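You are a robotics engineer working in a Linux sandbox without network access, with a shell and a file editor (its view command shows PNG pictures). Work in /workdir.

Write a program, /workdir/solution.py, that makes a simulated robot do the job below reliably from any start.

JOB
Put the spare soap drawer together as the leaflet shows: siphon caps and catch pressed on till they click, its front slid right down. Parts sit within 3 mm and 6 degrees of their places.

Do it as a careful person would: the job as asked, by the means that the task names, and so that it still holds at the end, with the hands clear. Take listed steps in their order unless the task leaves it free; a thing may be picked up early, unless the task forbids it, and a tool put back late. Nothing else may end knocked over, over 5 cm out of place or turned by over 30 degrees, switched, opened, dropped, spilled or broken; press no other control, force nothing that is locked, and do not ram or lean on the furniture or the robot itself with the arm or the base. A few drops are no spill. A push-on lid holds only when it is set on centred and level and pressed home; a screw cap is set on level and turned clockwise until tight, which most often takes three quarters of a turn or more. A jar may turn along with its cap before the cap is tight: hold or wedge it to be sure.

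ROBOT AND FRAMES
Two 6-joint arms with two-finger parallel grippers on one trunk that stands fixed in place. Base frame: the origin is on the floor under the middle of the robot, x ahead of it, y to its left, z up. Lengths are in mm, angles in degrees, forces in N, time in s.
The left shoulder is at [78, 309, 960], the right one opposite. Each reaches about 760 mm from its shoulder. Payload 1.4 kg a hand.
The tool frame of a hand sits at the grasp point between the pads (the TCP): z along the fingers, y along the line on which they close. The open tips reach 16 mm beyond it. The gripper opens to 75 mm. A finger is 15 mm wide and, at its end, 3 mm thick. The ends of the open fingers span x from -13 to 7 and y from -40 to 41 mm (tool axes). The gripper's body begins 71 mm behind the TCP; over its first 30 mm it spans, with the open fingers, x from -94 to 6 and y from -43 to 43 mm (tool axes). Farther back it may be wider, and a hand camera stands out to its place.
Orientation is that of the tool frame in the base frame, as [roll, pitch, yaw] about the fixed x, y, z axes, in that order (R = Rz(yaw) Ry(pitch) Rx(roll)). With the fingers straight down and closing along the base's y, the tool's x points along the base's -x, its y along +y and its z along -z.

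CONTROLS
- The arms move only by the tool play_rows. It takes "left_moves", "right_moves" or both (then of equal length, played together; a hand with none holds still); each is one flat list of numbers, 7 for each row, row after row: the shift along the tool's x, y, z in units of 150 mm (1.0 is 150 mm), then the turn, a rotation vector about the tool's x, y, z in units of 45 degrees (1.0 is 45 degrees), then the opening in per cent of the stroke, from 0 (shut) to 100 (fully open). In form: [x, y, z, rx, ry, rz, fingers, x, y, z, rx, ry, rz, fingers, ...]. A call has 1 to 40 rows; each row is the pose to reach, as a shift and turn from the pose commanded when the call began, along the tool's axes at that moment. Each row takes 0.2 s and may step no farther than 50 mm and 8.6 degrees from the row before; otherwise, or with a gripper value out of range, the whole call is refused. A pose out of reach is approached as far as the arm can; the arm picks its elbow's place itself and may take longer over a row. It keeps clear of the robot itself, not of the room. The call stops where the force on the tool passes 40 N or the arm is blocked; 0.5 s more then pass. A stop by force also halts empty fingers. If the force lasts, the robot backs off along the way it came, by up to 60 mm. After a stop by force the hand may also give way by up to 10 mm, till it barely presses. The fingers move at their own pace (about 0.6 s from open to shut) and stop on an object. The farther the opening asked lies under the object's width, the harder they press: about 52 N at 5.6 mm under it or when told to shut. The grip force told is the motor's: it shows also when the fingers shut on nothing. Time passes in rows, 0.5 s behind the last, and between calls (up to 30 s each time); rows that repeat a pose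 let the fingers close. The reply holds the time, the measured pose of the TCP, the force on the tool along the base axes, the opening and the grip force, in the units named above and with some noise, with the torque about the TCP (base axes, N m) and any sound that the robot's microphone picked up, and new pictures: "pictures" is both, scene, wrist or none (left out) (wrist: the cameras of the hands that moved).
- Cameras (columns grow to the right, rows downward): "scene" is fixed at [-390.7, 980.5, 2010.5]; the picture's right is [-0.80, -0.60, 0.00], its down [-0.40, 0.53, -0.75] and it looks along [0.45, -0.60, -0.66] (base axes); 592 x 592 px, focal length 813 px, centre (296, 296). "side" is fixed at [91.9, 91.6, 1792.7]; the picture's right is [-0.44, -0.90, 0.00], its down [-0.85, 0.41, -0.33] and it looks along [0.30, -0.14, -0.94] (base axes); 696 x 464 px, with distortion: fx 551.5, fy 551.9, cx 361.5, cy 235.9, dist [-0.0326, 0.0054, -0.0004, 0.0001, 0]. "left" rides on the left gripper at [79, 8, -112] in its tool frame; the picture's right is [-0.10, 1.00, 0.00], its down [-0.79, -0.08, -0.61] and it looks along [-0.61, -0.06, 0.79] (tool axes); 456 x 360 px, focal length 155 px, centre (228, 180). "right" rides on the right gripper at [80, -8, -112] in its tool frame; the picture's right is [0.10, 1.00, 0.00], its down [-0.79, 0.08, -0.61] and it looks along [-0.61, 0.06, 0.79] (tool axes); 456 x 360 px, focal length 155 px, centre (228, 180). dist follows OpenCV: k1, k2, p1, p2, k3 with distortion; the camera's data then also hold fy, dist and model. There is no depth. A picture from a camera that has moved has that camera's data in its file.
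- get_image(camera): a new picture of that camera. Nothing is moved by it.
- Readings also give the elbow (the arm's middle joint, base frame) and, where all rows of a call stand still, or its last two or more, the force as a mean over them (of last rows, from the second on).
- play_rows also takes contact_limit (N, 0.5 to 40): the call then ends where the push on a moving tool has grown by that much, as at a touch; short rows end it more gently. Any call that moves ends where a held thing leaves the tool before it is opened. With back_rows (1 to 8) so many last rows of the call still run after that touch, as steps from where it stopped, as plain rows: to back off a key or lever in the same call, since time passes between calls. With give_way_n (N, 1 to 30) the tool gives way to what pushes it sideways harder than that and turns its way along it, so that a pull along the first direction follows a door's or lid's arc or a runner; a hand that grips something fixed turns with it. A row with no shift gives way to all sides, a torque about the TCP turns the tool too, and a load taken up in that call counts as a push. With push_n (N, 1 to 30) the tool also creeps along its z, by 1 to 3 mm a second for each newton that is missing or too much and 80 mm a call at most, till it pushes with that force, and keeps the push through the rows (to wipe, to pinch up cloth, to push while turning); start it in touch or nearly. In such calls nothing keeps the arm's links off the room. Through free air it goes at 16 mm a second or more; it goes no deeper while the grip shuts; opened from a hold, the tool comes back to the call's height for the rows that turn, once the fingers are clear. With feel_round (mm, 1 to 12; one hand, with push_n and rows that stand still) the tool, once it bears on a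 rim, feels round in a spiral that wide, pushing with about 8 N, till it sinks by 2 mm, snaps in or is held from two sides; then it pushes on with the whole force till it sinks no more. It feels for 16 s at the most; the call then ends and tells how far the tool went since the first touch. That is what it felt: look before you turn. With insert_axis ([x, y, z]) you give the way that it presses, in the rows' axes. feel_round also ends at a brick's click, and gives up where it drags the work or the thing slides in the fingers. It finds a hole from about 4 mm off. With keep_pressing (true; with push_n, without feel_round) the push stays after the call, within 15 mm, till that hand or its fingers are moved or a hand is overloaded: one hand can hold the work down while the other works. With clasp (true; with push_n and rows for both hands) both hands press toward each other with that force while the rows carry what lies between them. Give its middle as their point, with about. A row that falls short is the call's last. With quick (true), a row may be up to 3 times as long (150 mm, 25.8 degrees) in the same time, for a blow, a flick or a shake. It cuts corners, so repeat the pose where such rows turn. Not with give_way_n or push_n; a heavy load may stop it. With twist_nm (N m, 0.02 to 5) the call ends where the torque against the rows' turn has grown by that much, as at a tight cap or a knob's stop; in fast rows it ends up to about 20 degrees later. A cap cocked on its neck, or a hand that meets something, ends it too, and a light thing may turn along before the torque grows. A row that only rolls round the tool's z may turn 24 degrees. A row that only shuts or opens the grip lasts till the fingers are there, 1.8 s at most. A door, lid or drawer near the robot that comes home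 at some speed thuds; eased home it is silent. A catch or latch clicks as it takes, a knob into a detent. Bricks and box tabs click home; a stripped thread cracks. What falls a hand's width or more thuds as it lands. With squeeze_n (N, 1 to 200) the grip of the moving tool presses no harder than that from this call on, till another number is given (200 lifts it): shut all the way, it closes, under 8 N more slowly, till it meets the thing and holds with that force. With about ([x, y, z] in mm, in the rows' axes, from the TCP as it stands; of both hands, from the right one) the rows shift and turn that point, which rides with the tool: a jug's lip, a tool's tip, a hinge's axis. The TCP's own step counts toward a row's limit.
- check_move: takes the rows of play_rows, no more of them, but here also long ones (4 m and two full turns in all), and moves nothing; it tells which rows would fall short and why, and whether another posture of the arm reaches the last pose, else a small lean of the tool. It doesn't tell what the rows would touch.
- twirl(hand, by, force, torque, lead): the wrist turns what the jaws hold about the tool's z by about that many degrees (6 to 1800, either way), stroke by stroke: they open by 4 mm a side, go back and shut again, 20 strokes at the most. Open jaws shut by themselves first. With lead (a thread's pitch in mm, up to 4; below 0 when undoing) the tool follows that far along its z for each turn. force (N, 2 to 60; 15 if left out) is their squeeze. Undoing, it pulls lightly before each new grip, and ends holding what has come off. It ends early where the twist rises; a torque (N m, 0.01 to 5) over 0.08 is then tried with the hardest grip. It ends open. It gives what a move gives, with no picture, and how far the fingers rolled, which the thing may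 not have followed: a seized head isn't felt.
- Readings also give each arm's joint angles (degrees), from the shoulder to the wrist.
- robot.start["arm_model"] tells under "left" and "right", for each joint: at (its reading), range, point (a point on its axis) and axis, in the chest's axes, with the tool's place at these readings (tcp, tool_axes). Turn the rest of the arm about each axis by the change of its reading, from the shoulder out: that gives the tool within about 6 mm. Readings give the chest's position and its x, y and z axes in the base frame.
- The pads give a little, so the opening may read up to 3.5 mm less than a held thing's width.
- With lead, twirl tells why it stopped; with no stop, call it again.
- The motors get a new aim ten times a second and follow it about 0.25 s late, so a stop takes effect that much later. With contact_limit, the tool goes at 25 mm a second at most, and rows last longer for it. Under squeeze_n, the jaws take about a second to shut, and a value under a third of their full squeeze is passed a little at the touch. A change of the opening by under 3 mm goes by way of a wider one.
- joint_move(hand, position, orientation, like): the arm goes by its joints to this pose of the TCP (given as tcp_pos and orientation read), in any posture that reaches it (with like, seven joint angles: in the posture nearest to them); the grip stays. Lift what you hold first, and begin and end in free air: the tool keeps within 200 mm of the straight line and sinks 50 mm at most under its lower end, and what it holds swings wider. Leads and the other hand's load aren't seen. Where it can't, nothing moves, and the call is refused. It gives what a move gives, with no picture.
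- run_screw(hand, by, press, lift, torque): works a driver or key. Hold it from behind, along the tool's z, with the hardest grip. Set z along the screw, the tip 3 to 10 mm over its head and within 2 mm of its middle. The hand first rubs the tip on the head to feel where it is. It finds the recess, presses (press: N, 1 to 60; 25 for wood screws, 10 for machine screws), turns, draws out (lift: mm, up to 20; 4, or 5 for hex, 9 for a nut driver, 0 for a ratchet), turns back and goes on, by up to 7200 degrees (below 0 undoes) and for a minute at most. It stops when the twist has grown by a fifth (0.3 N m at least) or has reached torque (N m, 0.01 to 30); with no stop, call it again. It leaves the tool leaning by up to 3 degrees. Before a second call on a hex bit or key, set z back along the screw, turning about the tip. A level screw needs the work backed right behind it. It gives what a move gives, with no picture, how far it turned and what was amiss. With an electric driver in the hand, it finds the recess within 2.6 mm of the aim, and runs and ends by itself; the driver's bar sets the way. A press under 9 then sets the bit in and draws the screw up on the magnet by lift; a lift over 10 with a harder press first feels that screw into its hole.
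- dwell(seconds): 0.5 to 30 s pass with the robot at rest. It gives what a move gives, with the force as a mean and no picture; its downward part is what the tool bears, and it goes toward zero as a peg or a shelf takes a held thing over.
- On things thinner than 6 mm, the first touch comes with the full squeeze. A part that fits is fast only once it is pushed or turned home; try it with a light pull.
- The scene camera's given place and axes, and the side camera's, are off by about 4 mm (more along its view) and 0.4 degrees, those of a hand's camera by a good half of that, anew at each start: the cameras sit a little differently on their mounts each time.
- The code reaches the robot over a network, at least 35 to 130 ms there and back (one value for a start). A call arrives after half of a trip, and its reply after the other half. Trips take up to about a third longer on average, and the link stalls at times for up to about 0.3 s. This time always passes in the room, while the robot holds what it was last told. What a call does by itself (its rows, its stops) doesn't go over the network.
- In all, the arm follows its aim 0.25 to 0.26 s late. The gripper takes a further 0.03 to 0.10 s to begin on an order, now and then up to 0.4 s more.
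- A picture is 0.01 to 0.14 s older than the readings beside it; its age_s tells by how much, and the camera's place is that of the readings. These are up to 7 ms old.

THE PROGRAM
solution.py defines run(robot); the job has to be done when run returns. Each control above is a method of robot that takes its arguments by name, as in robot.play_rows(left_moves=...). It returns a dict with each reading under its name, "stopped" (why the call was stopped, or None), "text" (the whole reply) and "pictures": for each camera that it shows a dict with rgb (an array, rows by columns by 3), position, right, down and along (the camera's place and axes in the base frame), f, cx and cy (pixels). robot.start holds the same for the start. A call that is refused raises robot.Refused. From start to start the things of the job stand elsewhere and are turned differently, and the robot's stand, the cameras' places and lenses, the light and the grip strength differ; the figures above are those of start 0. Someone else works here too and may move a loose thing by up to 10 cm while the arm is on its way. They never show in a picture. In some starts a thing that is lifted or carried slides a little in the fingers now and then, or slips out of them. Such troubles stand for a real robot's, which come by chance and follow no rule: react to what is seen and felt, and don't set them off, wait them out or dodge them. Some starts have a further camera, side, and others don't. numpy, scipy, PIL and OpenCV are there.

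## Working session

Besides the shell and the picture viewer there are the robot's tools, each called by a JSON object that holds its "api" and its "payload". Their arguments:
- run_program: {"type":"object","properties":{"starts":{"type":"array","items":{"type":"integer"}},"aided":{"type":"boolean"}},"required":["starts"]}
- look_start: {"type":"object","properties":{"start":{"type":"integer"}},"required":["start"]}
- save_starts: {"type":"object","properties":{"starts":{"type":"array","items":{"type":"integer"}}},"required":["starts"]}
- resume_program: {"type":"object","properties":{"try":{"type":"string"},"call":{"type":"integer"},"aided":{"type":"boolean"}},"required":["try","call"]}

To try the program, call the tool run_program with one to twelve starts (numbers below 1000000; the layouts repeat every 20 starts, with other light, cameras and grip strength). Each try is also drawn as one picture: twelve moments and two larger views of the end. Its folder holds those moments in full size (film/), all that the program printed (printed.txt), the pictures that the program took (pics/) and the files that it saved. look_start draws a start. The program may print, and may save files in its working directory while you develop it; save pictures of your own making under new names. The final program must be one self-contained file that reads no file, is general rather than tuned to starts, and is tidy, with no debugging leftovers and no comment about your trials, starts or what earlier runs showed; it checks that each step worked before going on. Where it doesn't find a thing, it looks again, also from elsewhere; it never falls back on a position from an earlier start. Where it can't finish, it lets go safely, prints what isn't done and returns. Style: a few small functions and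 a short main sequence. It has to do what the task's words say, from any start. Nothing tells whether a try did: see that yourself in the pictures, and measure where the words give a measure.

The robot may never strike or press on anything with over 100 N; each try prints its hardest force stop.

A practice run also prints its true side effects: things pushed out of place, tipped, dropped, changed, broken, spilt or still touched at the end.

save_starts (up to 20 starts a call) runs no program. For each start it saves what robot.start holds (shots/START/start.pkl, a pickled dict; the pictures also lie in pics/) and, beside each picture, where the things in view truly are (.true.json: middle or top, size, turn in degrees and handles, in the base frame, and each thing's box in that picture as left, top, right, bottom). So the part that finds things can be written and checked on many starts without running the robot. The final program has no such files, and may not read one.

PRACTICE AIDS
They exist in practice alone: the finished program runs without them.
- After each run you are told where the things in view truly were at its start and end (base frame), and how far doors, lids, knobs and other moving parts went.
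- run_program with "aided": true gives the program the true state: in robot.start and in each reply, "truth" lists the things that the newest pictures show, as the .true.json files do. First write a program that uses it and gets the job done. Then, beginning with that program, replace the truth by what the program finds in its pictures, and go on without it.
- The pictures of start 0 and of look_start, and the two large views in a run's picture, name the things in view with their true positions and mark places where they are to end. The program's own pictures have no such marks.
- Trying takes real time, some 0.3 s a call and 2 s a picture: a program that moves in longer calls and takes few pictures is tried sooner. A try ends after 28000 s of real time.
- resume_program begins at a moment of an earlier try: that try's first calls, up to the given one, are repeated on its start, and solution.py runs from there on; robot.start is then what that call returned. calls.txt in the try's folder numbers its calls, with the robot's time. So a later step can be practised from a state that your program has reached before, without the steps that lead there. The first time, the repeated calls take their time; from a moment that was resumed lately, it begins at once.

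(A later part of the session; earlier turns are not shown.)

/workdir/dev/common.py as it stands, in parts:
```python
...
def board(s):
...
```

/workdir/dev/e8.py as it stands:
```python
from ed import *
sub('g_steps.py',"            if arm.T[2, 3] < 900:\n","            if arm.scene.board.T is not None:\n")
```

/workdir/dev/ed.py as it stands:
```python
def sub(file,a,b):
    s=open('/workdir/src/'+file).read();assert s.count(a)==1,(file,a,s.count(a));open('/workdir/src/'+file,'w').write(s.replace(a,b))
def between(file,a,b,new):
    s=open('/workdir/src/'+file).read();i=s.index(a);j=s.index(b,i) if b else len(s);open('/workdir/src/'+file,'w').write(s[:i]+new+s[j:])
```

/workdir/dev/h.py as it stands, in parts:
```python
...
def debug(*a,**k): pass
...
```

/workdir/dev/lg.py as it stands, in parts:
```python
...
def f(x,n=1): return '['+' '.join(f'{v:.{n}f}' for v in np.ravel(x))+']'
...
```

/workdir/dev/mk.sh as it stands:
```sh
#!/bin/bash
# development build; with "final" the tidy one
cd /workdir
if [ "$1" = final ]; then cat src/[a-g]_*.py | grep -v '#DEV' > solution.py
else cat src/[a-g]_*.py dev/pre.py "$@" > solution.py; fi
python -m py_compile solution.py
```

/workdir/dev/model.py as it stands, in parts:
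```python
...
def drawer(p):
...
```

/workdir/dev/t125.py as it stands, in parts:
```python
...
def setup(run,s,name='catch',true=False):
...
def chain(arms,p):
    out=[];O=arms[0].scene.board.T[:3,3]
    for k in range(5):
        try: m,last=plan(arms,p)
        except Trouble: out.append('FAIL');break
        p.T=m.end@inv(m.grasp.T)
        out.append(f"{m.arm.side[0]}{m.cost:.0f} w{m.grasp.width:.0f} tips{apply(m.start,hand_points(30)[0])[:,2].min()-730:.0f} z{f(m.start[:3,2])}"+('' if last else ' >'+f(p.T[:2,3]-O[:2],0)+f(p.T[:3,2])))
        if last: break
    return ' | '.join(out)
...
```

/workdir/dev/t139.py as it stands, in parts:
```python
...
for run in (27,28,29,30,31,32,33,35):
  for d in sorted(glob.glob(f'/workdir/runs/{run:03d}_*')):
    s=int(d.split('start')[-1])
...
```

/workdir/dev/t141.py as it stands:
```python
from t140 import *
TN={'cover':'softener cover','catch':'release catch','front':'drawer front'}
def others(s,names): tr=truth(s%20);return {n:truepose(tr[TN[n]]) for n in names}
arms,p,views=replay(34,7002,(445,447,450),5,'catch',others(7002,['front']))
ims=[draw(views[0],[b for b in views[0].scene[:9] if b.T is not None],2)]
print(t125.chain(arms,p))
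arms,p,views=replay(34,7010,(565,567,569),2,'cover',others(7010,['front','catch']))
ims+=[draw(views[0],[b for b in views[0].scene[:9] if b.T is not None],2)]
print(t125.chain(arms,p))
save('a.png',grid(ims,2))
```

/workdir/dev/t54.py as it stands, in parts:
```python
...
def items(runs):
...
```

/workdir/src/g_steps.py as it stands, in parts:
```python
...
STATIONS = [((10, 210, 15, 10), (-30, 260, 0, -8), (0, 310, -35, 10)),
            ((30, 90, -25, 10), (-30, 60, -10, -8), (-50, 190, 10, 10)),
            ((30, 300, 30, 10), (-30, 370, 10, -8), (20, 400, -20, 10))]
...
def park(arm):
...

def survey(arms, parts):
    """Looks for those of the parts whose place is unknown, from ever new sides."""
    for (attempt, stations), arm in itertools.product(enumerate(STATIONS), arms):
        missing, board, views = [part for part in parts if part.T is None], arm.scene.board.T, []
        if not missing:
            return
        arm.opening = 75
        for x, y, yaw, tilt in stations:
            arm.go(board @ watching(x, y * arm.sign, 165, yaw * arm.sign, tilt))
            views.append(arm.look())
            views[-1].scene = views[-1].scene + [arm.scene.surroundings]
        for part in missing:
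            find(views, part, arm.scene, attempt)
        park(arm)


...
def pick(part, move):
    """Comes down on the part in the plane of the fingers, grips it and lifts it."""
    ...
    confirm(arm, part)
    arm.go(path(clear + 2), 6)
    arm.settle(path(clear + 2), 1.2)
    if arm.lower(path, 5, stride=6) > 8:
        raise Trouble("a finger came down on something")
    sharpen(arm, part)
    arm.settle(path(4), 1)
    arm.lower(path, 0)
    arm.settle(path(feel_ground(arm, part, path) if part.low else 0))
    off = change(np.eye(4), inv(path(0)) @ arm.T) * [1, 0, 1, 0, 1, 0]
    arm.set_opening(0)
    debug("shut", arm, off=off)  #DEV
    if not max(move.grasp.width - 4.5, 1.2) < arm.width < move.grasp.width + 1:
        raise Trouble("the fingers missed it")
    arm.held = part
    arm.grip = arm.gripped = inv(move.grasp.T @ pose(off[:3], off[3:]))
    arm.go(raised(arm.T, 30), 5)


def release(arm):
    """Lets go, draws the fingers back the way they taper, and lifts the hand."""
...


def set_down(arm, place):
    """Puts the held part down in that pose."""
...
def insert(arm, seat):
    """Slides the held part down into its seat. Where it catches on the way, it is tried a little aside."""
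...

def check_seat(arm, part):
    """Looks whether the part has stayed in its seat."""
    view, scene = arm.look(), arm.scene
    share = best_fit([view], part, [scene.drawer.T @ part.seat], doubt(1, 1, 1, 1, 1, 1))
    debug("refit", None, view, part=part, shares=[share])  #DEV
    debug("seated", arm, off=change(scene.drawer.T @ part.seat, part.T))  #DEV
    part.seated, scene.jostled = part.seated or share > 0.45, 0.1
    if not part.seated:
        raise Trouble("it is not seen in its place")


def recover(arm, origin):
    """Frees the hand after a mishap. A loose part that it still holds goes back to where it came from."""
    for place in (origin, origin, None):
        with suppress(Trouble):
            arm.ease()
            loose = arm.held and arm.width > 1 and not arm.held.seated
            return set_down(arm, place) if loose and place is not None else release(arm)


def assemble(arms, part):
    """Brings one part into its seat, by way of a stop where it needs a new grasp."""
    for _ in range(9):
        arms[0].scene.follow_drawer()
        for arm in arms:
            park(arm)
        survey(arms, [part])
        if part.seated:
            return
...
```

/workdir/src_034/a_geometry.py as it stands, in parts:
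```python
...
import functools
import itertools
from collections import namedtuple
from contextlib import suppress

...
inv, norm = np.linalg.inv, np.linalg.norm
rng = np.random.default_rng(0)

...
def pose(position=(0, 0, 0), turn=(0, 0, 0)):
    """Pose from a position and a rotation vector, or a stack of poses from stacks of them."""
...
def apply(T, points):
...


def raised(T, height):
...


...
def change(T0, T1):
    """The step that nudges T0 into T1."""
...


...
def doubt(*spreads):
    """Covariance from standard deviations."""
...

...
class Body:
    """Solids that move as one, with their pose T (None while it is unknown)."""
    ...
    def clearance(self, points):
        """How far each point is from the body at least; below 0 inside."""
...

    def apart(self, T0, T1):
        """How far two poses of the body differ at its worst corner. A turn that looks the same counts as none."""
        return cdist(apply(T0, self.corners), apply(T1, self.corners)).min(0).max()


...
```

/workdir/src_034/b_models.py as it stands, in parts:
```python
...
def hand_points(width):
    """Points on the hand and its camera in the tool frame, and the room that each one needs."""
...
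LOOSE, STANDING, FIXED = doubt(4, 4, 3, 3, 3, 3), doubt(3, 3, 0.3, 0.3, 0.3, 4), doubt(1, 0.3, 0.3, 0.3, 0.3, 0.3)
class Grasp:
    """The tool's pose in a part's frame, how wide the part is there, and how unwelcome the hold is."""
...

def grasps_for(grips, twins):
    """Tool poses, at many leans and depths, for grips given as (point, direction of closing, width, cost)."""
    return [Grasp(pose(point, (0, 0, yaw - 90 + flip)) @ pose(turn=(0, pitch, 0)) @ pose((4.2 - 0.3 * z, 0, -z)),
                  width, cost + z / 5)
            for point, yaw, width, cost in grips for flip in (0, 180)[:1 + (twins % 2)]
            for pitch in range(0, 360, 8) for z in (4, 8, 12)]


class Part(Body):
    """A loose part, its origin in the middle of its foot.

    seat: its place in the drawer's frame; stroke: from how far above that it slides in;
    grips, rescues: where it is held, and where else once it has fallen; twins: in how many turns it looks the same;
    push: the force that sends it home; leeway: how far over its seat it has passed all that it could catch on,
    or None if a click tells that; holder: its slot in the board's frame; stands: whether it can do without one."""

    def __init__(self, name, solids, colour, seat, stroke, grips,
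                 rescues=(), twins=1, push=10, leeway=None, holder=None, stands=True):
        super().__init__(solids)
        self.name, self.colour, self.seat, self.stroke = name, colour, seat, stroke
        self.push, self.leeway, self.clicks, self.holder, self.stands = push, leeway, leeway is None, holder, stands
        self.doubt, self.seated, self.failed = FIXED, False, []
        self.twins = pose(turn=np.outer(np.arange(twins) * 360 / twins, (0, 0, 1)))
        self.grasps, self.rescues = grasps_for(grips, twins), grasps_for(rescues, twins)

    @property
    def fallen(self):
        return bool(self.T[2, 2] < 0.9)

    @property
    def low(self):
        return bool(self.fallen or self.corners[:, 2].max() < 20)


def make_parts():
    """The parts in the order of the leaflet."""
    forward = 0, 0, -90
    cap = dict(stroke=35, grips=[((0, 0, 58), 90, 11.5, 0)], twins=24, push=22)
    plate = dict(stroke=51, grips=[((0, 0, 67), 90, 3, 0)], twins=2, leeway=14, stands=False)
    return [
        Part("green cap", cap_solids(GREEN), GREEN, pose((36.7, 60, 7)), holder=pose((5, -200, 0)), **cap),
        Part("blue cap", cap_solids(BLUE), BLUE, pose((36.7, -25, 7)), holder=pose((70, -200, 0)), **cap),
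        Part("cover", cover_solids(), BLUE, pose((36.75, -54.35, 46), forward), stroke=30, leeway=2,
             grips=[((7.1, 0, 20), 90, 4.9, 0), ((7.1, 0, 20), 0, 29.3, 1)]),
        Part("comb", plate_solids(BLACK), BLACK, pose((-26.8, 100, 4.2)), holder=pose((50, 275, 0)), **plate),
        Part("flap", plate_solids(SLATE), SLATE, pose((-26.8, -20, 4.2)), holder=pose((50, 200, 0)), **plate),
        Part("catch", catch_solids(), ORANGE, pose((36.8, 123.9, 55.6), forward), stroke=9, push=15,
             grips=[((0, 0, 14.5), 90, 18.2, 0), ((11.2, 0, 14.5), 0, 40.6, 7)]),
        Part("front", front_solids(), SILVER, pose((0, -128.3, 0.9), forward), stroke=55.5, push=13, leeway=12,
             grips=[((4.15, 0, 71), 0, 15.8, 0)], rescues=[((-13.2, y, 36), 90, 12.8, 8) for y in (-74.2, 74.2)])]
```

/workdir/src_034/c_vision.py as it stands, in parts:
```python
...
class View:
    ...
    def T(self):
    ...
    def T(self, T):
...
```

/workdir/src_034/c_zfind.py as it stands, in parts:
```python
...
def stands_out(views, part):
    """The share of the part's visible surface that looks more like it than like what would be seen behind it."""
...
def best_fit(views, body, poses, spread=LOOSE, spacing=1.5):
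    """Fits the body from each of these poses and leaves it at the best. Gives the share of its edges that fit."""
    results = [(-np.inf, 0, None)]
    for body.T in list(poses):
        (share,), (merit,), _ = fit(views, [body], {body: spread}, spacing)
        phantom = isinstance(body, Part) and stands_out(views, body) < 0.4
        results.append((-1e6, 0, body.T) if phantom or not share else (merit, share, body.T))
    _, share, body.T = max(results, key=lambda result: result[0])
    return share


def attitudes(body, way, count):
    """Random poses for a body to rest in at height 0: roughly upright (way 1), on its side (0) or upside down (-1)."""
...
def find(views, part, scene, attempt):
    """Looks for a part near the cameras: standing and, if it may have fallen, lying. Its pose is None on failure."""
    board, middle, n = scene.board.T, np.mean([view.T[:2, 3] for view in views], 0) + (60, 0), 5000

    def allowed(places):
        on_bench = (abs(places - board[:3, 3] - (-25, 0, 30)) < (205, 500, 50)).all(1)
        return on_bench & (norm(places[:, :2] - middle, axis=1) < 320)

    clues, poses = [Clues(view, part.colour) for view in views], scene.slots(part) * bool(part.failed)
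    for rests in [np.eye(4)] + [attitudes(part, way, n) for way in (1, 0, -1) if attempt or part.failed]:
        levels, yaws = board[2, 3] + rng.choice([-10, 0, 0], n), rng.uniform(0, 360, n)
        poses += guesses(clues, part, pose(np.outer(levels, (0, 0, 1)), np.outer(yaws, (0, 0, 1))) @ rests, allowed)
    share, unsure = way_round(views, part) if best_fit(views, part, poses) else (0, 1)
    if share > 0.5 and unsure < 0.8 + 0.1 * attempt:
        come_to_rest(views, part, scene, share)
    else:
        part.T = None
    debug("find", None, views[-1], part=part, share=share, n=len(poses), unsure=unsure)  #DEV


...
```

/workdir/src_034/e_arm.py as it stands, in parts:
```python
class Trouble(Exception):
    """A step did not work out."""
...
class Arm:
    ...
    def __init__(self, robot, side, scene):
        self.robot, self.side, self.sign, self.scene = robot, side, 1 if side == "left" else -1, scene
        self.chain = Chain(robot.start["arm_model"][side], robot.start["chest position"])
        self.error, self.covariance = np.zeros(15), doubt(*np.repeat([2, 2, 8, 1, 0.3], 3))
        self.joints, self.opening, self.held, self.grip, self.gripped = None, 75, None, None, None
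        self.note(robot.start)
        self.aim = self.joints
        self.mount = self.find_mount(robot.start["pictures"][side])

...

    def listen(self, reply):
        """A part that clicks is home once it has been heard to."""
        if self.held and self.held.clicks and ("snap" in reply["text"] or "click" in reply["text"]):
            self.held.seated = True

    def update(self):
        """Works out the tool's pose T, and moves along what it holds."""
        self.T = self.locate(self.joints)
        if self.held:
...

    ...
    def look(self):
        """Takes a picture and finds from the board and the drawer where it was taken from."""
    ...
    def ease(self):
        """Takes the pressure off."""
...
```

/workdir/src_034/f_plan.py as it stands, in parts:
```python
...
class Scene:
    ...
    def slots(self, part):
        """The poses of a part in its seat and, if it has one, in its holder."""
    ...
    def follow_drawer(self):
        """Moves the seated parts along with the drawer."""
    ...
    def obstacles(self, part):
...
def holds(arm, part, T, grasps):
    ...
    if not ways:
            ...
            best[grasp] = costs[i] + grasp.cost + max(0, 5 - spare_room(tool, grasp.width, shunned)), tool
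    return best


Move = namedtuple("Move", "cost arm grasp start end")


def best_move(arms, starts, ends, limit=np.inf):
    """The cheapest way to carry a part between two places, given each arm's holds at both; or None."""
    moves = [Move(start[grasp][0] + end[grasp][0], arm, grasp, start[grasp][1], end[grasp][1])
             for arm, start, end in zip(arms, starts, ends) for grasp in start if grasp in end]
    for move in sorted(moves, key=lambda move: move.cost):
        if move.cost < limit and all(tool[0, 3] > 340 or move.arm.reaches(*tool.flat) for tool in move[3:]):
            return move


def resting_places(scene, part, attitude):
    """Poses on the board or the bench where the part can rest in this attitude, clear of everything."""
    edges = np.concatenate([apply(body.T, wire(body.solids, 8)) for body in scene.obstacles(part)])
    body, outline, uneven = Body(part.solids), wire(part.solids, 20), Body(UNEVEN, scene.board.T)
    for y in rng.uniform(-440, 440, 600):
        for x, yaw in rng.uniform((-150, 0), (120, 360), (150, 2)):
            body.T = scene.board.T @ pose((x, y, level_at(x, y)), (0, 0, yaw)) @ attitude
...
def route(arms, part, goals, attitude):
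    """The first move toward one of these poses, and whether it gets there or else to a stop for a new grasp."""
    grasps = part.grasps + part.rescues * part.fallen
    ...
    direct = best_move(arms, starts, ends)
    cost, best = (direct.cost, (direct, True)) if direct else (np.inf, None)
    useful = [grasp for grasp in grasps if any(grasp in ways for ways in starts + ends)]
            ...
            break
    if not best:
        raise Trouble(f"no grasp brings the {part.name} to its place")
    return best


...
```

View /workdir/v/a.png

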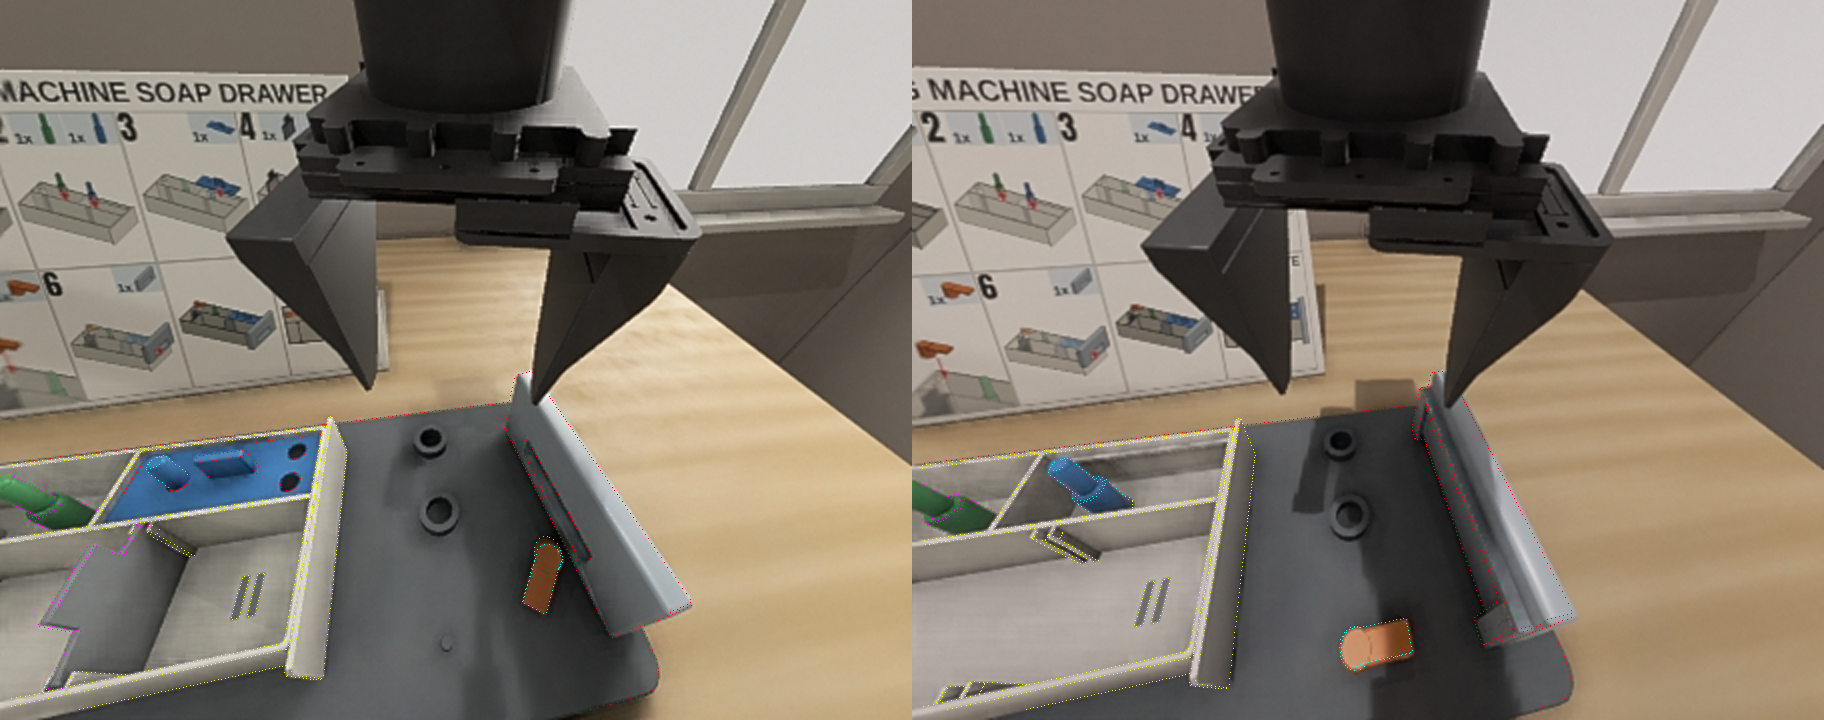

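```bash
cd /workdir/dev; cat > t142.py <<'E'
from vw import *
from lg import f
import collections,re
C=collections.Counter()
for run in (28,29,30,31,32,33,35):
  for d in sorted(glob.glob(f'/workdir/runs/{run:03d}_*')):
    s=int(d.split('start')[-1])
    try: L=log(run,s)
    except Exception: continue
    name=None
    for i,e in enumerate(L):
        if e['kind']=='plan': name=e['name']
        t=e.get('text') or e.get('what') or ''
        if 'heard' in t:
            w=t[t.index('heard'):][:40];C[name,re.sub(r'[\d.]+','#',w)]+=1
            if 'pop' in w:
                print(run,s,i,name,w)
                for j in range(i-4,i+3):
                    x=L[j]
                    if 'T' in x: print('   ',j,x['kind'],f(x['T'][:3,3]),f(x['force'],0),x['width'],x.get('text','')[:60])
for k,v in sorted(C.items(),key=str): print(k,v)
E
python t142.py
```

```text
28 5023 617 catch heard: pop
    613 play [373.7 178.3 808.1] [-1 1 2] 39.9 left joints allow a turn about the tool's z of: [140.0, -100
    614 play [373.2 178.5 801.6] [-0 -0 2] 39.9 left joints allow a turn about the tool's z of: [140.0, -100
    615 play [372.3 178.4 802.3] [-1 1 -0] 39.9 left joints allow a turn about the tool's z of: [140.0, -100
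    616 stop [372.3 178.4 802.3] [-1 1 -0] 39.9 
    617 play [373.3 177.0 802.8] [-0 0 -1] 53.0 left joints allow a turn about the tool's z of: [140.0, -100
    618 play [377.9 176.7 817.3] [-0 0 -2] 53.0 left joints allow a turn about the tool's z of: [140.0, -100
    619 play [373.8 176.8 839.4] [-3 0 -1] 53.0 left joints allow a turn about the tool's z of: [140.0, -100
('blue cap', 'heard: snap') 50
('catch', 'heard: pop') 1
('catch', 'heard: snap') 56
('green cap', 'heard: snap') 50
```

```bash
cd /workdir/dev; cat > e1.py <<'E'
from ed import *
# 1 phantom
sub('c_zfind.py','stands_out(views, body) < 0.4','stands_out(views, body) < np.interp(share, (0.55, 0.72), (0.4, 0.15))')
# 2 cover
sub('b_models.py','stroke=30, leeway=2,','stroke=30, leeway=4.5,')
between('g_steps.py','def check_seat','def recover','''def check_seat(arm, part):
    """Makes sure that the part has stayed in its seat: by ear if it clicks, else by eye."""
    view, scene = arm.look(), arm.scene
    seat, scene.jostled = scene.drawer.T @ part.seat, 0.1
    if not part.clicks:
        share = best_fit([view], part, [seat], doubt(1, 1, 1, 1, 1, 1))
        debug("refit", None, view, part=part, shares=[share])  #DEV
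        debug("seated", arm, off=change(seat, part.T))  #DEV
        part.seated = share > 0.45 and part.apart(seat, part.T) < 5
    if not part.seated:
        raise Trouble("it has not stayed in its place")


''')
# 3 pop
between('e_arm.py','    def listen','    def update','''    def listen(self, reply):
        """A part that clicks is home once it has been heard to, unless it is heard to pop out again."""
        sounds = re.findall("snap|click|pop", reply["text"])
        if sounds and self.handled and self.handled.clicks:
            self.handled.seated = sounds[-1] != "pop"

''')
sub('a_geometry.py','import itertools\n','import itertools\nimport re\n')
sub('e_arm.py','''        self.joints, self.opening, self.held, self.grip, self.gripped = None, 75, None, None, None
''','''        self.joints, self.opening = None, 75
        self.held = self.handled = None   # the part in the fingers, and the last one that was
        self.grip = self.gripped = None   # its pose in the tool frame as last seen, and as it was taken
''')
sub('g_steps.py','    arm.held = part\n','    arm.held = arm.handled = part\n')
sub('g_steps.py','if part.low else 0))','if part.low and part.doubt is not FIXED else 0))')
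# last known place as a candidate
sub('b_models.py','self.doubt, self.seated, self.failed = FIXED, False, []','self.doubt, self.seated, self.failed, self.haunts = FIXED, False, [], []')
sub('c_zfind.py','scene.slots(part) * bool(part.failed)','scene.slots(part) * bool(part.failed) + part.haunts')
# 4 neighbours, look again
sub('f_plan.py','"cost arm grasp start end"','"cost arm grasp start end"')
between('f_plan.py','    if not best:\n',None,'''    return best


def plan(arms, part):
    """What to move next for the part's sake, how, and whether that seats it. The move is None if there is none.

    A part that has fallen over is stood up first; a neighbour that leaves the fingers no room is set aside."""
    scene, standing, way = arms[0].scene, np.eye(4), part.T[2, 2].round()
    if way == 1:
        move, last = route(arms, part, [scene.drawer.T @ part.seat], standing)
    else:
        lying = max(attitudes(part, way, 100), key=lambda side: side[2, :3] @ part.T[2, :3])
        move, last = route(arms, part, itertools.islice(resting_places(scene, part, standing), 80), lying)[0], False
    for other in scene.obstacles(part) * (not move):
        if isinstance(other, Part) and other.stands and not other.seated and other.gap(part) < 50:
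            aside = (T for T in resting_places(scene, other, standing) if Body(other.solids, T).gap(part) > 90)
            move = route(arms, other, itertools.islice(aside, 40), standing)[0]
            if move:
                return other, move, False
    return part, move, last
''')
sub('f_plan.py','if direct else (np.inf, None)','if direct else (np.inf, (None, False))')
sub('f_plan.py','"""The first move toward one of these poses, and whether it gets there or else to a stop for a new grasp."""','"""The first move toward one of these poses, if any, and whether it gets there or to a stop for a new grasp."""')
sub('a_geometry.py','''    def apart(self''','''    def gap(self, other):
        return self.clearance(apply(other.T, other.corners)).min()

    def apart(self''')
sub('g_steps.py','''def survey(arms, parts):
    """Looks for those of the parts whose place is unknown, from ever new sides."""
    for (attempt, stations), arm in itertools.product(enumerate(STATIONS), arms):''','''def survey(arms, parts, skip=0):
    """Looks for those of the parts whose place is unknown, from ever new sides."""
    for (attempt, stations), arm in itertools.product(enumerate(STATIONS[skip:], skip), arms):''')
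between('g_steps.py','def assemble','def run','''def carry(part, move, last):
    """Carries a part into its seat or to a stop. After a mishap its place is unknown."""
    origin, end = (tool @ inv(move.grasp.T) for tool in (move.start, move.end))
    try:
        pick(part, move)
        if last:
            insert(move.arm, end)
            check_seat(move.arm, part)
        else:
            set_down(move.arm, end)
            part.doubt = STANDING
    except Trouble as trouble:
        debug("trouble", move.arm, why=str(trouble))  #DEV
        recover(move.arm, origin)
        part.failed.append(move.start)
        part.T, part.haunts = None, [origin]


def assemble(arms, part):
    """Brings one part into its seat. Where no way is found, it may have been seen wrongly and is looked for anew."""
    scene, doubts = arms[0].scene, 0
    for _ in range(10):
        for arm in arms:
            park(arm)
        survey(arms, [part], doubts % len(STATIONS))
        if part.seated:
            return
        if part.T is None and not doubts % len(STATIONS):
            raise Trouble(f"the {part.name} was not found")
        thing, move, last = (part, None, False) if part.T is None else plan(arms, part)
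        if move:
            debug("plan", move.arm, name=thing.name, last=last, cost=move.cost)  #DEV
            carry(thing, move, last)
            scene.follow_drawer()
            arms, doubts = sorted(arms, key=lambda arm: arm is not move.arm), 0
        else:
            debug("note", None, what="no grasp")  #DEV
            part.T, doubts = None, doubts + 1
    raise Trouble(f"the {part.name} could not be brought into its place")


''')
E
python e1.py; sed -i 's/try: m,last=plan(arms,p)/try: q,m,last=plan(arms,p);m.arm/; s/except Trouble: out/except AttributeError: out/; s/        p.T=m.end@inv(m.grasp.T)/        q.T=m.end@inv(m.grasp.T)/; s/{m.arm.side\[0\]}/{q.name} {m.arm.side[0]}/; s/f(p.T\[:2,3\]-O\[:2\],0)+f(p.T\[:3,2\])/f(q.T[:2,3]-O[:2],0)+f(q.T[:3,2])/' t125.py; time python t141.py
```

```text
[0.92 0.93]
[0.94 0.81]
[0.96 0.85]
catch [351.8 -354.1 736.3] [-0.43 0.31 0.85] [0.0 0.0 145.6]
front r5 w16 tips62 z[0.1 0.0 -1.0] >[-37 -437][-0.0 -0.0 1.0] | catch r6 w18 tips4 z[0.3 -0.2 -0.9] >[5 -278][-0.0 -0.0 1.0] | catch r6 w18 tips2 z[-0.0 -0.1 -1.0]
[0.76 0.87]
[0.91 0.68]
[0.93 0.75]Traceback (most recent call last):
  File "/workdir/dev/t141.py", line 7, in <module>
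    arms,p,views=replay(34,7010,(565,567,569),2,'cover',others(7010,['front','catch']))
                 ~~~~~~^^^^^^^^^^^^^^^^^^^^^^^^^^^^^^^^^^^^^^^^^^^^^^^^^^^^^^^^^^^^^^^^
  File "/workdir/dev/t140.py", line 11, in replay
    print(name,f(p.T[:3,3]),f(p.T[:3,2],2),f(turn_of(upright(p.T))))
                 ~~~^^^^^^
TypeError: 'NoneType' object is not subscriptable

real	0m44.697s
user	0m43.299s
sys	0m1.059s
```

```bash
cd /workdir/dev; cat > e2.py <<'E'
from ed import *
between('g_steps.py','def survey','        missing, board','''def survey(arms, parts, first=0):
    """Looks for those of the parts whose place is unknown, from ever new sides."""
    for attempt, arm in itertools.product(range(first, first + len(STATIONS) + 1), arms):
''')
sub('g_steps.py','for x, y, yaw, tilt in stations:','for x, y, yaw, tilt in STATIONS[attempt % len(STATIONS)]:')
between('g_steps.py','def assemble','def run','''def assemble(arms, part):
    """Brings one part into its seat. Where no way is found, it may have been seen wrongly and is looked for anew."""
    scene, impasses = arms[0].scene, 0
    for moves_left in range(10, -1, -1):
        for arm in arms:
            park(arm)
        survey(arms, [other for other in scene.parts if other is part or other.failed], impasses)
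        if part.seated:
            return
        if part.T is None or impasses > 3 or not moves_left:
            raise Trouble(f"the {part.name} " + ("was not found" if part.T is None else "could not be put in place"))
        thing, move, last = plan(arms, part)
        if move:
            debug("plan", move.arm, name=thing.name, last=last, cost=move.cost)  #DEV
            carry(thing, move, last)
            scene.follow_drawer()
            arms = sorted(arms, key=lambda arm: arm is not move.arm)
        else:
            debug("note", None, what="no grasp")  #DEV
            part.T, impasses = None, impasses + 1


''')
E
python e2.py; cat x.py drop.py; grep -l "" /workdir/runs/0{2,3}*/printed.txt | xargs grep -H Stopped | sed 's/.workdir.runs.//'
```

```text
_make=make_parts;_assemble=assemble
def assemble(arms,part):
    if part.name in WHICH(arms[0].scene.board.T[:3,3]): _assemble(arms,part)
WHICH=lambda p:['catch']
# dev scenario: let chosen parts fall over once, then fit only those
_pick=pick;DONE=set()
def pick(part,move):
    _pick(part,move)
    if part.name in DONE: return
    DONE.add(part.name);arm=move.arm
    r=np.random.default_rng(int(abs(arm.robot.start['right_tcp_pos'][0])*100))
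    if part.name=='front': goal=nudged(arm.T,np.r_[0,0,0,part.T[:3,1]*TILT])
    else:
        goal=raised(arm.T,5)
        a=r.uniform(0,360)
        for k in range(12):
            g=nudged(raised(arm.T,25),np.r_[0,0,0,35*np.cos(np.radians(a+97*k)),35*np.sin(np.radians(a+97*k)),0])
            if strain(arm,g[None])[0]<5 and g[2,2]<-.7 and g[2,0]<.4: goal=g;break
        arm.go(raised(arm.T,25),8)
    arm.go(goal,6)
    if part.name=='front': arm.go(raised(arm.T,-15),6)
    arm.held=None;arm.set_opening(70)
    raise Trouble('dev drop')
_make=make_parts;_assemble=assemble
def assemble(arms,part):
    if part.name in WHICH(arms[0].scene.board.T[:3,3]): _assemble(arms,part)
020_start0/printed.txt:Stopped: no grasp brings the front to its place. Not fitted: green cap, blue cap, cover, comb, flap, catch, front
020_start2/printed.txt:Stopped: the front would not go into its place. Not fitted: green cap, blue cap, cover, comb, flap, catch, front
023_start4/printed.txt:Stopped: the front would not go into its place. Not fitted: green cap, blue cap, cover, comb, flap, catch, front
023_start5/printed.txt:Stopped: the front would not go into its place. Not fitted: green cap, blue cap, cover, comb, flap, catch, front
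023_start7/printed.txt:Stopped: the front would not go into its place. Not fitted: green cap, blue cap, cover, comb, flap, catch, front
025_start10/printed.txt:Stopped: no grasp brings the blue cap to its place. Not fitted: blue cap, cover, comb, flap, catch, front
025_start14/printed.txt:Stopped: the green cap would not go into its place. Not fitted: green cap, blue cap, cover, comb, flap, catch, front
025_start9/printed.txt:Stopped: no grasp brings the green cap to its place. Not fitted: green cap, blue cap, cover, comb, flap, catch, front
026_start16/printed.txt:Stopped: no grasp brings the green cap to its place. Not fitted: green cap, blue cap, cover, comb, flap, catch, front
029_start6002/printed.txt:Stopped: no grasp brings the catch to its place. Not fitted: catch, front
029_start6013/printed.txt:Stopped: the catch would not go into its place. Not fitted: catch, front
030_start6102/printed.txt:Stopped: the catch would not go into its place. Not fitted: green cap, blue cap, cover, comb, flap, catch, front
031_start6102/printed.txt:Stopped: no grasp brings the catch to its place. Not fitted: green cap, blue cap, cover, comb, flap, catch, front
031_start6104/printed.txt:Stopped: no grasp brings the catch to its place. Not fitted: green cap, blue cap, cover, comb, flap, catch, front
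031_start6108/printed.txt:Stopped: no grasp brings the catch to its place. Not fitted: green cap, blue cap, cover, comb, flap, catch, front
031_start6110/printed.txt:Stopped: no grasp brings the catch to its place. Not fitted: green cap, blue cap, cover, comb, flap, catch, front
031_start6112/printed.txt:Stopped: no grasp brings the catch to its place. Not fitted: green cap, blue cap, cover, comb, flap, catch, front
031_start6114/printed.txt:Stopped: no grasp brings the catch to its place. Not fitted: green cap, blue cap, cover, comb, flap, catch, front
031_start6116/printed.txt:Stopped: no grasp brings the catch to its place. Not fitted: green cap, blue cap, cover, comb, flap, catch, front
033_start6312/printed.txt:Stopped: no grasp brings the catch to its place. Not fitted: catch, front
033_start6314/printed.txt:Stopped: no grasp brings the front to its place. Not fitted: front
034_start7002/printed.txt:Stopped: no grasp brings the catch to its place. Not fitted: catch, front
034_start7010/printed.txt:Stopped: no grasp brings the cover to its place. Not fitted: cover, comb, flap, catch, front
034_start7018/printed.txt:Stopped: the front would not go into its place. Not fitted: front
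```

```bash
cd /workdir/dev; (python t125.py 29 6002 &  python t125.py 33 6312; wait)
```

```text
6002 [21.1 -245.6 19.6] [0.0 -0.0 -1.0] front r5 w16 tips62 z[0.1 0.0 -1.0] >[-5 -400][-0.0 0.0 1.0] | FAIL 34
6312 [-79.2 -246.0 20.7] [0.0 0.0 -1.0] front r5 w16 tips58 z[0.1 -0.0 -1.0] >[-44 -422][-0.0 0.0 1.0] | FAIL 34
```

```bash
cd /workdir/dev; cat > e3.py <<'E'
from ed import *
between('b_models.py','def grasps_for','class Part','''def grasps_for(grips, twins):
    """Tool poses, at many leans and depths, for grips given as (point, direction of closing, width, cost)."""
    return [Grasp(pose(point, 90 * np.cross(Y, closing)) @ pose(turn=flip * Z) @ pose(turn=pitch * Y)
                  @ pose((4.2 - 0.3 * z, 0, -z)), width, cost + z / 5)
            for point, closing, width, cost in grips for flip in (0, 180)[:1 + (twins % 2)]
            for pitch in range(0, 360, 8) for z in (4, 8, 12)]


''')
sub('a_geometry.py','rng = np','X, Y, Z = np.eye(3)\nrng = np')
sub('b_models.py','((0, 0, 58), 90,','((0, 0, 58), Y,')
sub('b_models.py','((0, 0, 67), 90,','((0, 0, 67), Y,')
sub('b_models.py','((7.1, 0, 20), 90, 4.9, 0), ((7.1, 0, 20), 0,','((7.1, 0, 20), Y, 4.9, 0), ((7.1, 0, 20), X,')
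sub('b_models.py','''stroke=9, push=15,
             grips=[((0, 0, 14.5), 90, 18.2, 0), ((11.2, 0, 14.5), 0, 40.6, 7)]),''','''stroke=9, push=15, perch=92 * Y,
             grips=[((0, 0, 14.5), Y, 18.2, 0), ((11.2, 0, 14.5), X, 40.6, 7)],
             rescues=[((0, 0, 4), Y, 18.2, 2), ((0, 0, 9), Z, 18, 2)]),''')
sub('b_models.py','((4.15, 0, 71), 0,','((4.15, 0, 71), X,')
sub('b_models.py','((-13.2, y, 36), 90,','((-13.2, y, 36), Y,')
sub('b_models.py','''holder=None, stands=True):''','''holder=None, stands=True, perch=0 * Z):''')
sub('b_models.py','''whether it can do without one."""''','''whether it can do without one;
    perch: a turn in which it can be let go so that it comes to stand."""''')
sub('b_models.py','''        self.grasps, self.rescues =''','''        self.perch = raised(pose(turn=perch), -apply(pose(turn=perch), self.corners)[:, 2].min())
        self.grasps, self.rescues =''')
sub('f_plan.py','resting_places(scene, part, standing), 80)','resting_places(scene, part, part.perch), 80)')
sub('c_zfind.py','scene.slots(part) * bool(part.failed) + part.haunts','scene.slots(part) * bool(part.haunts) + part.haunts')
sub('c_zfind.py','if attempt or part.failed]','if attempt or part.haunts]')
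sub('g_steps.py','other is part or other.failed','other is part or other.haunts')
sub('g_steps.py','''            part.doubt = STANDING
''','''            part.doubt, part.haunts = STANDING, [end]
            part.T = None if part.fallen else end   # unless it stands, it may roll or tip
''')
E
python e3.py; grep -n '\bX\b\|\bY\b\|\bZ\b' ../src/*.py | cut -c1-140; cat > t143.py <<'E'
from t125 import *
def chain(arms,p):
    out=[];O=arms[0].scene.board.T[:3,3]
    for k in range(5):
        q,m,last=plan(arms,p)
        if not m: out.append('FAIL');break
        q.T=m.end@inv(m.grasp.T)
        out.append(f"{q.name} {m.arm.side[0]}{m.cost:.0f} w{m.grasp.width:.1f} tips{apply(m.start,hand_points(30)[0])[:,2].min()-730:.0f} z{f(m.start[:3,2])}{f(m.end[:3,2])}"+('' if last else ' >'+f(q.T[:2,3]-O[:2],0)+f(q.T[2,:3])))
        if last or q.T[2,0]<-.9: break
    return ' | '.join(out)
if __name__=='__main__':
  for x in sys.argv[1:]:
    r,s=map(int,x.split(':'))
    arms,p=setup(r,s);t=time.time();print(s,f(p.T[:3,3]-arms[0].scene.board.T[:3,3]),f(p.T[2,:3]),chain(arms,p),round(time.time()-t),flush=True)
E
(python t143.py 29:6002 31:6102 31:6104 31:6108 & python t143.py 33:6312 31:6110 31:6112 31:6114 31:6116; wait)
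```

```text
../src/a_geometry.py:22:X, Y, Z = np.eye(3)
../src/b_models.py:124:    return [Grasp(pose(point, 90 * np.cross(Y, closing)) @ pose(turn=flip * Z) @ pose(turn=pitch * Y)
../src/b_models.py:140:                 rescues=(), twins=1, push=10, leeway=None, holder=None, stands=True, perch=0 * Z):
../src/b_models.py:161:    cap = dict(stroke=35, grips=[((0, 0, 58), Y, 11.5, 0)], twins=24, push=22)
../src/b_models.py:162:    plate = dict(stroke=51, grips=[((0, 0, 67), Y, 3, 0)], twins=2, leeway=14, stands=False)
../src/b_models.py:167:             grips=[((7.1, 0, 20), Y, 4.9, 0), ((7.1, 0, 20), X, 29.3, 1)]),
../src/b_models.py:170:        Part("catch", catch_solids(), ORANGE, pose((36.8, 123.9, 55.6), forward), stroke=9, push=15, perch=92 * Y,
../src/b_models.py:171:             grips=[((0, 0, 14.5), Y, 18.2, 0), ((11.2, 0, 14.5), X, 40.6, 7)],
../src/b_models.py:172:             rescues=[((0, 0, 4), Y, 18.2, 2), ((0, 0, 9), Z, 18, 2)]),
../src/b_models.py:174:             grips=[((4.15, 0, 71), X, 15.8, 0)], rescues=[((-13.2, y, 36), Y, 12.8, 8) for y in (-74.2, 74.2)])]
6312 [-79.2 -246.0 20.7] [-0.0 0.0 -1.0] catch r10 w18.2 tips-2 z[0.0 0.0 -1.0][-0.0 -0.0 -1.0] >[95 -428][-0.0 0.0 -1.0] | catch r24 w18.2 tips-13 z[0.7 0.1 -0.7][0.1 0.6 -0.8] >[-23 -369][-1.0 -0.0 -0.0] 46
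6002 [21.1 -245.6 19.6] [-0.0 0.0 -1.0] catch r17 w18.2 tips7 z[0.5 -0.3 -0.8][-0.3 -0.5 -0.8] >[72 -436][-0.0 0.0 -1.0] | catch r22 w18.2 tips-9 z[0.3 0.5 -0.8][0.8 0.3 -0.6] >[-19 284][-1.0 0.0 -0.0] 49
6110 [-76.4 -218.9 16.1] [0.1 0.0 -1.0] catch r9 w18.2 tips2 z[-0.0 0.0 -1.0][-0.1 -0.1 -1.0] >[-94 -374][-0.0 0.0 -1.0] | catch r21 w18.2 tips-8 z[0.2 0.5 -0.8][0.8 0.2 -0.6] >[31 235][-1.0 0.0 -0.0] 56
6102 [-56.5 -190.0 10.1] [-0.0 1.0 0.0] catch r12 w18.0 tips5 z[0.2 0.0 -1.0][0.2 0.1 -1.0] >[4 -429][-0.0 1.0 -0.0] | catch r11 w18.0 tips-5 z[0.0 0.0 -1.0][-0.0 -0.0 -1.0] >[-55 -423][-0.0 1.0 -0.0] | catch r25 w18.0 tips-7 z[0.3 0.5 -0.8][0.4 0.7 -0.6] >[-22 358][-1.0 0.0 -0.0] 72
6104 [-31.2 -201.3 0.7] [0.0 -0.0 1.0] catch r7 w18.2 tips2 z[0.1 -0.0 -1.0][0.0 0.1 -1.0] 0
6112 [-48.9 -171.9 0.2] [0.5 0.9 -0.1] FAIL 23
6108 [-75.7 -198.7 9.7] [-0.1 1.0 0.0] front r5 w15.8 tips64 z[0.1 -0.0 -1.0][0.1 0.0 -1.0] >[6 -362][-0.0 0.0 1.0] | catch r21 w40.6 tips4 z[0.1 0.1 -1.0][-0.0 0.1 -1.0] >[40 -284][-0.0 1.0 -0.0] | catch r26 w18.0 tips2 z[0.6 -0.1 -0.8][-0.0 0.8 -0.6] >[-71 -150][-1.0 0.0 -0.0] 74
6114 [-64.6 -200.6 11.7] [-0.1 -1.0 -0.0] front r5 w15.8 tips62 z[0.1 -0.0 -1.0][0.1 0.0 -1.0] >[40 -400][-0.0 0.0 1.0] | catch r21 w40.6 tips3 z[0.0 0.1 -1.0][0.0 0.1 -1.0] >[-87 -255][-0.0 -1.0 -0.0] | catch l25 w18.0 tips-0 z[0.2 -0.6 -0.8][-0.0 -0.7 -0.7] >[-78 277][-1.0 0.0 -0.0] 76
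6116 [-52.5 -199.1 11.0] [-0.1 -1.0 0.0] catch r14 w18.0 tips8 z[0.0 -0.0 -1.0][0.0 0.0 -1.0] >[66 -423][-0.0 -1.0 -0.0] | catch r25 w18.0 tips-6 z[0.2 0.5 -0.8][0.6 0.5 -0.6] >[-1 254][-1.0 0.0 -0.0] 45
```

```bash
cd /workdir/dev; cat > y.py <<'E'
WHICH=lambda p:['catch'];TILT=0
_insert=insert;POP=[]
def insert(arm,seat):
    if POP or int(abs(arm.robot.start['right_tcp_pos'][0])*10)%2: return _insert(arm,seat)
    POP.append(1);low=arm.lower;part=arm.held
    def lower(path,end,force=4,stride=4):
        if end>0: return low(path,end,force,stride)
        low(path,3,2,2);arm.ease();debug('note',arm,what='dev pop');release(arm);raise StopIteration
    arm.lower=lower
    try: _insert(arm,seat)
    except StopIteration: pass
    finally: del arm.lower
E
cd ..; dev/mk.sh dev/drop.py dev/y.py
```

```text
(no output)
```

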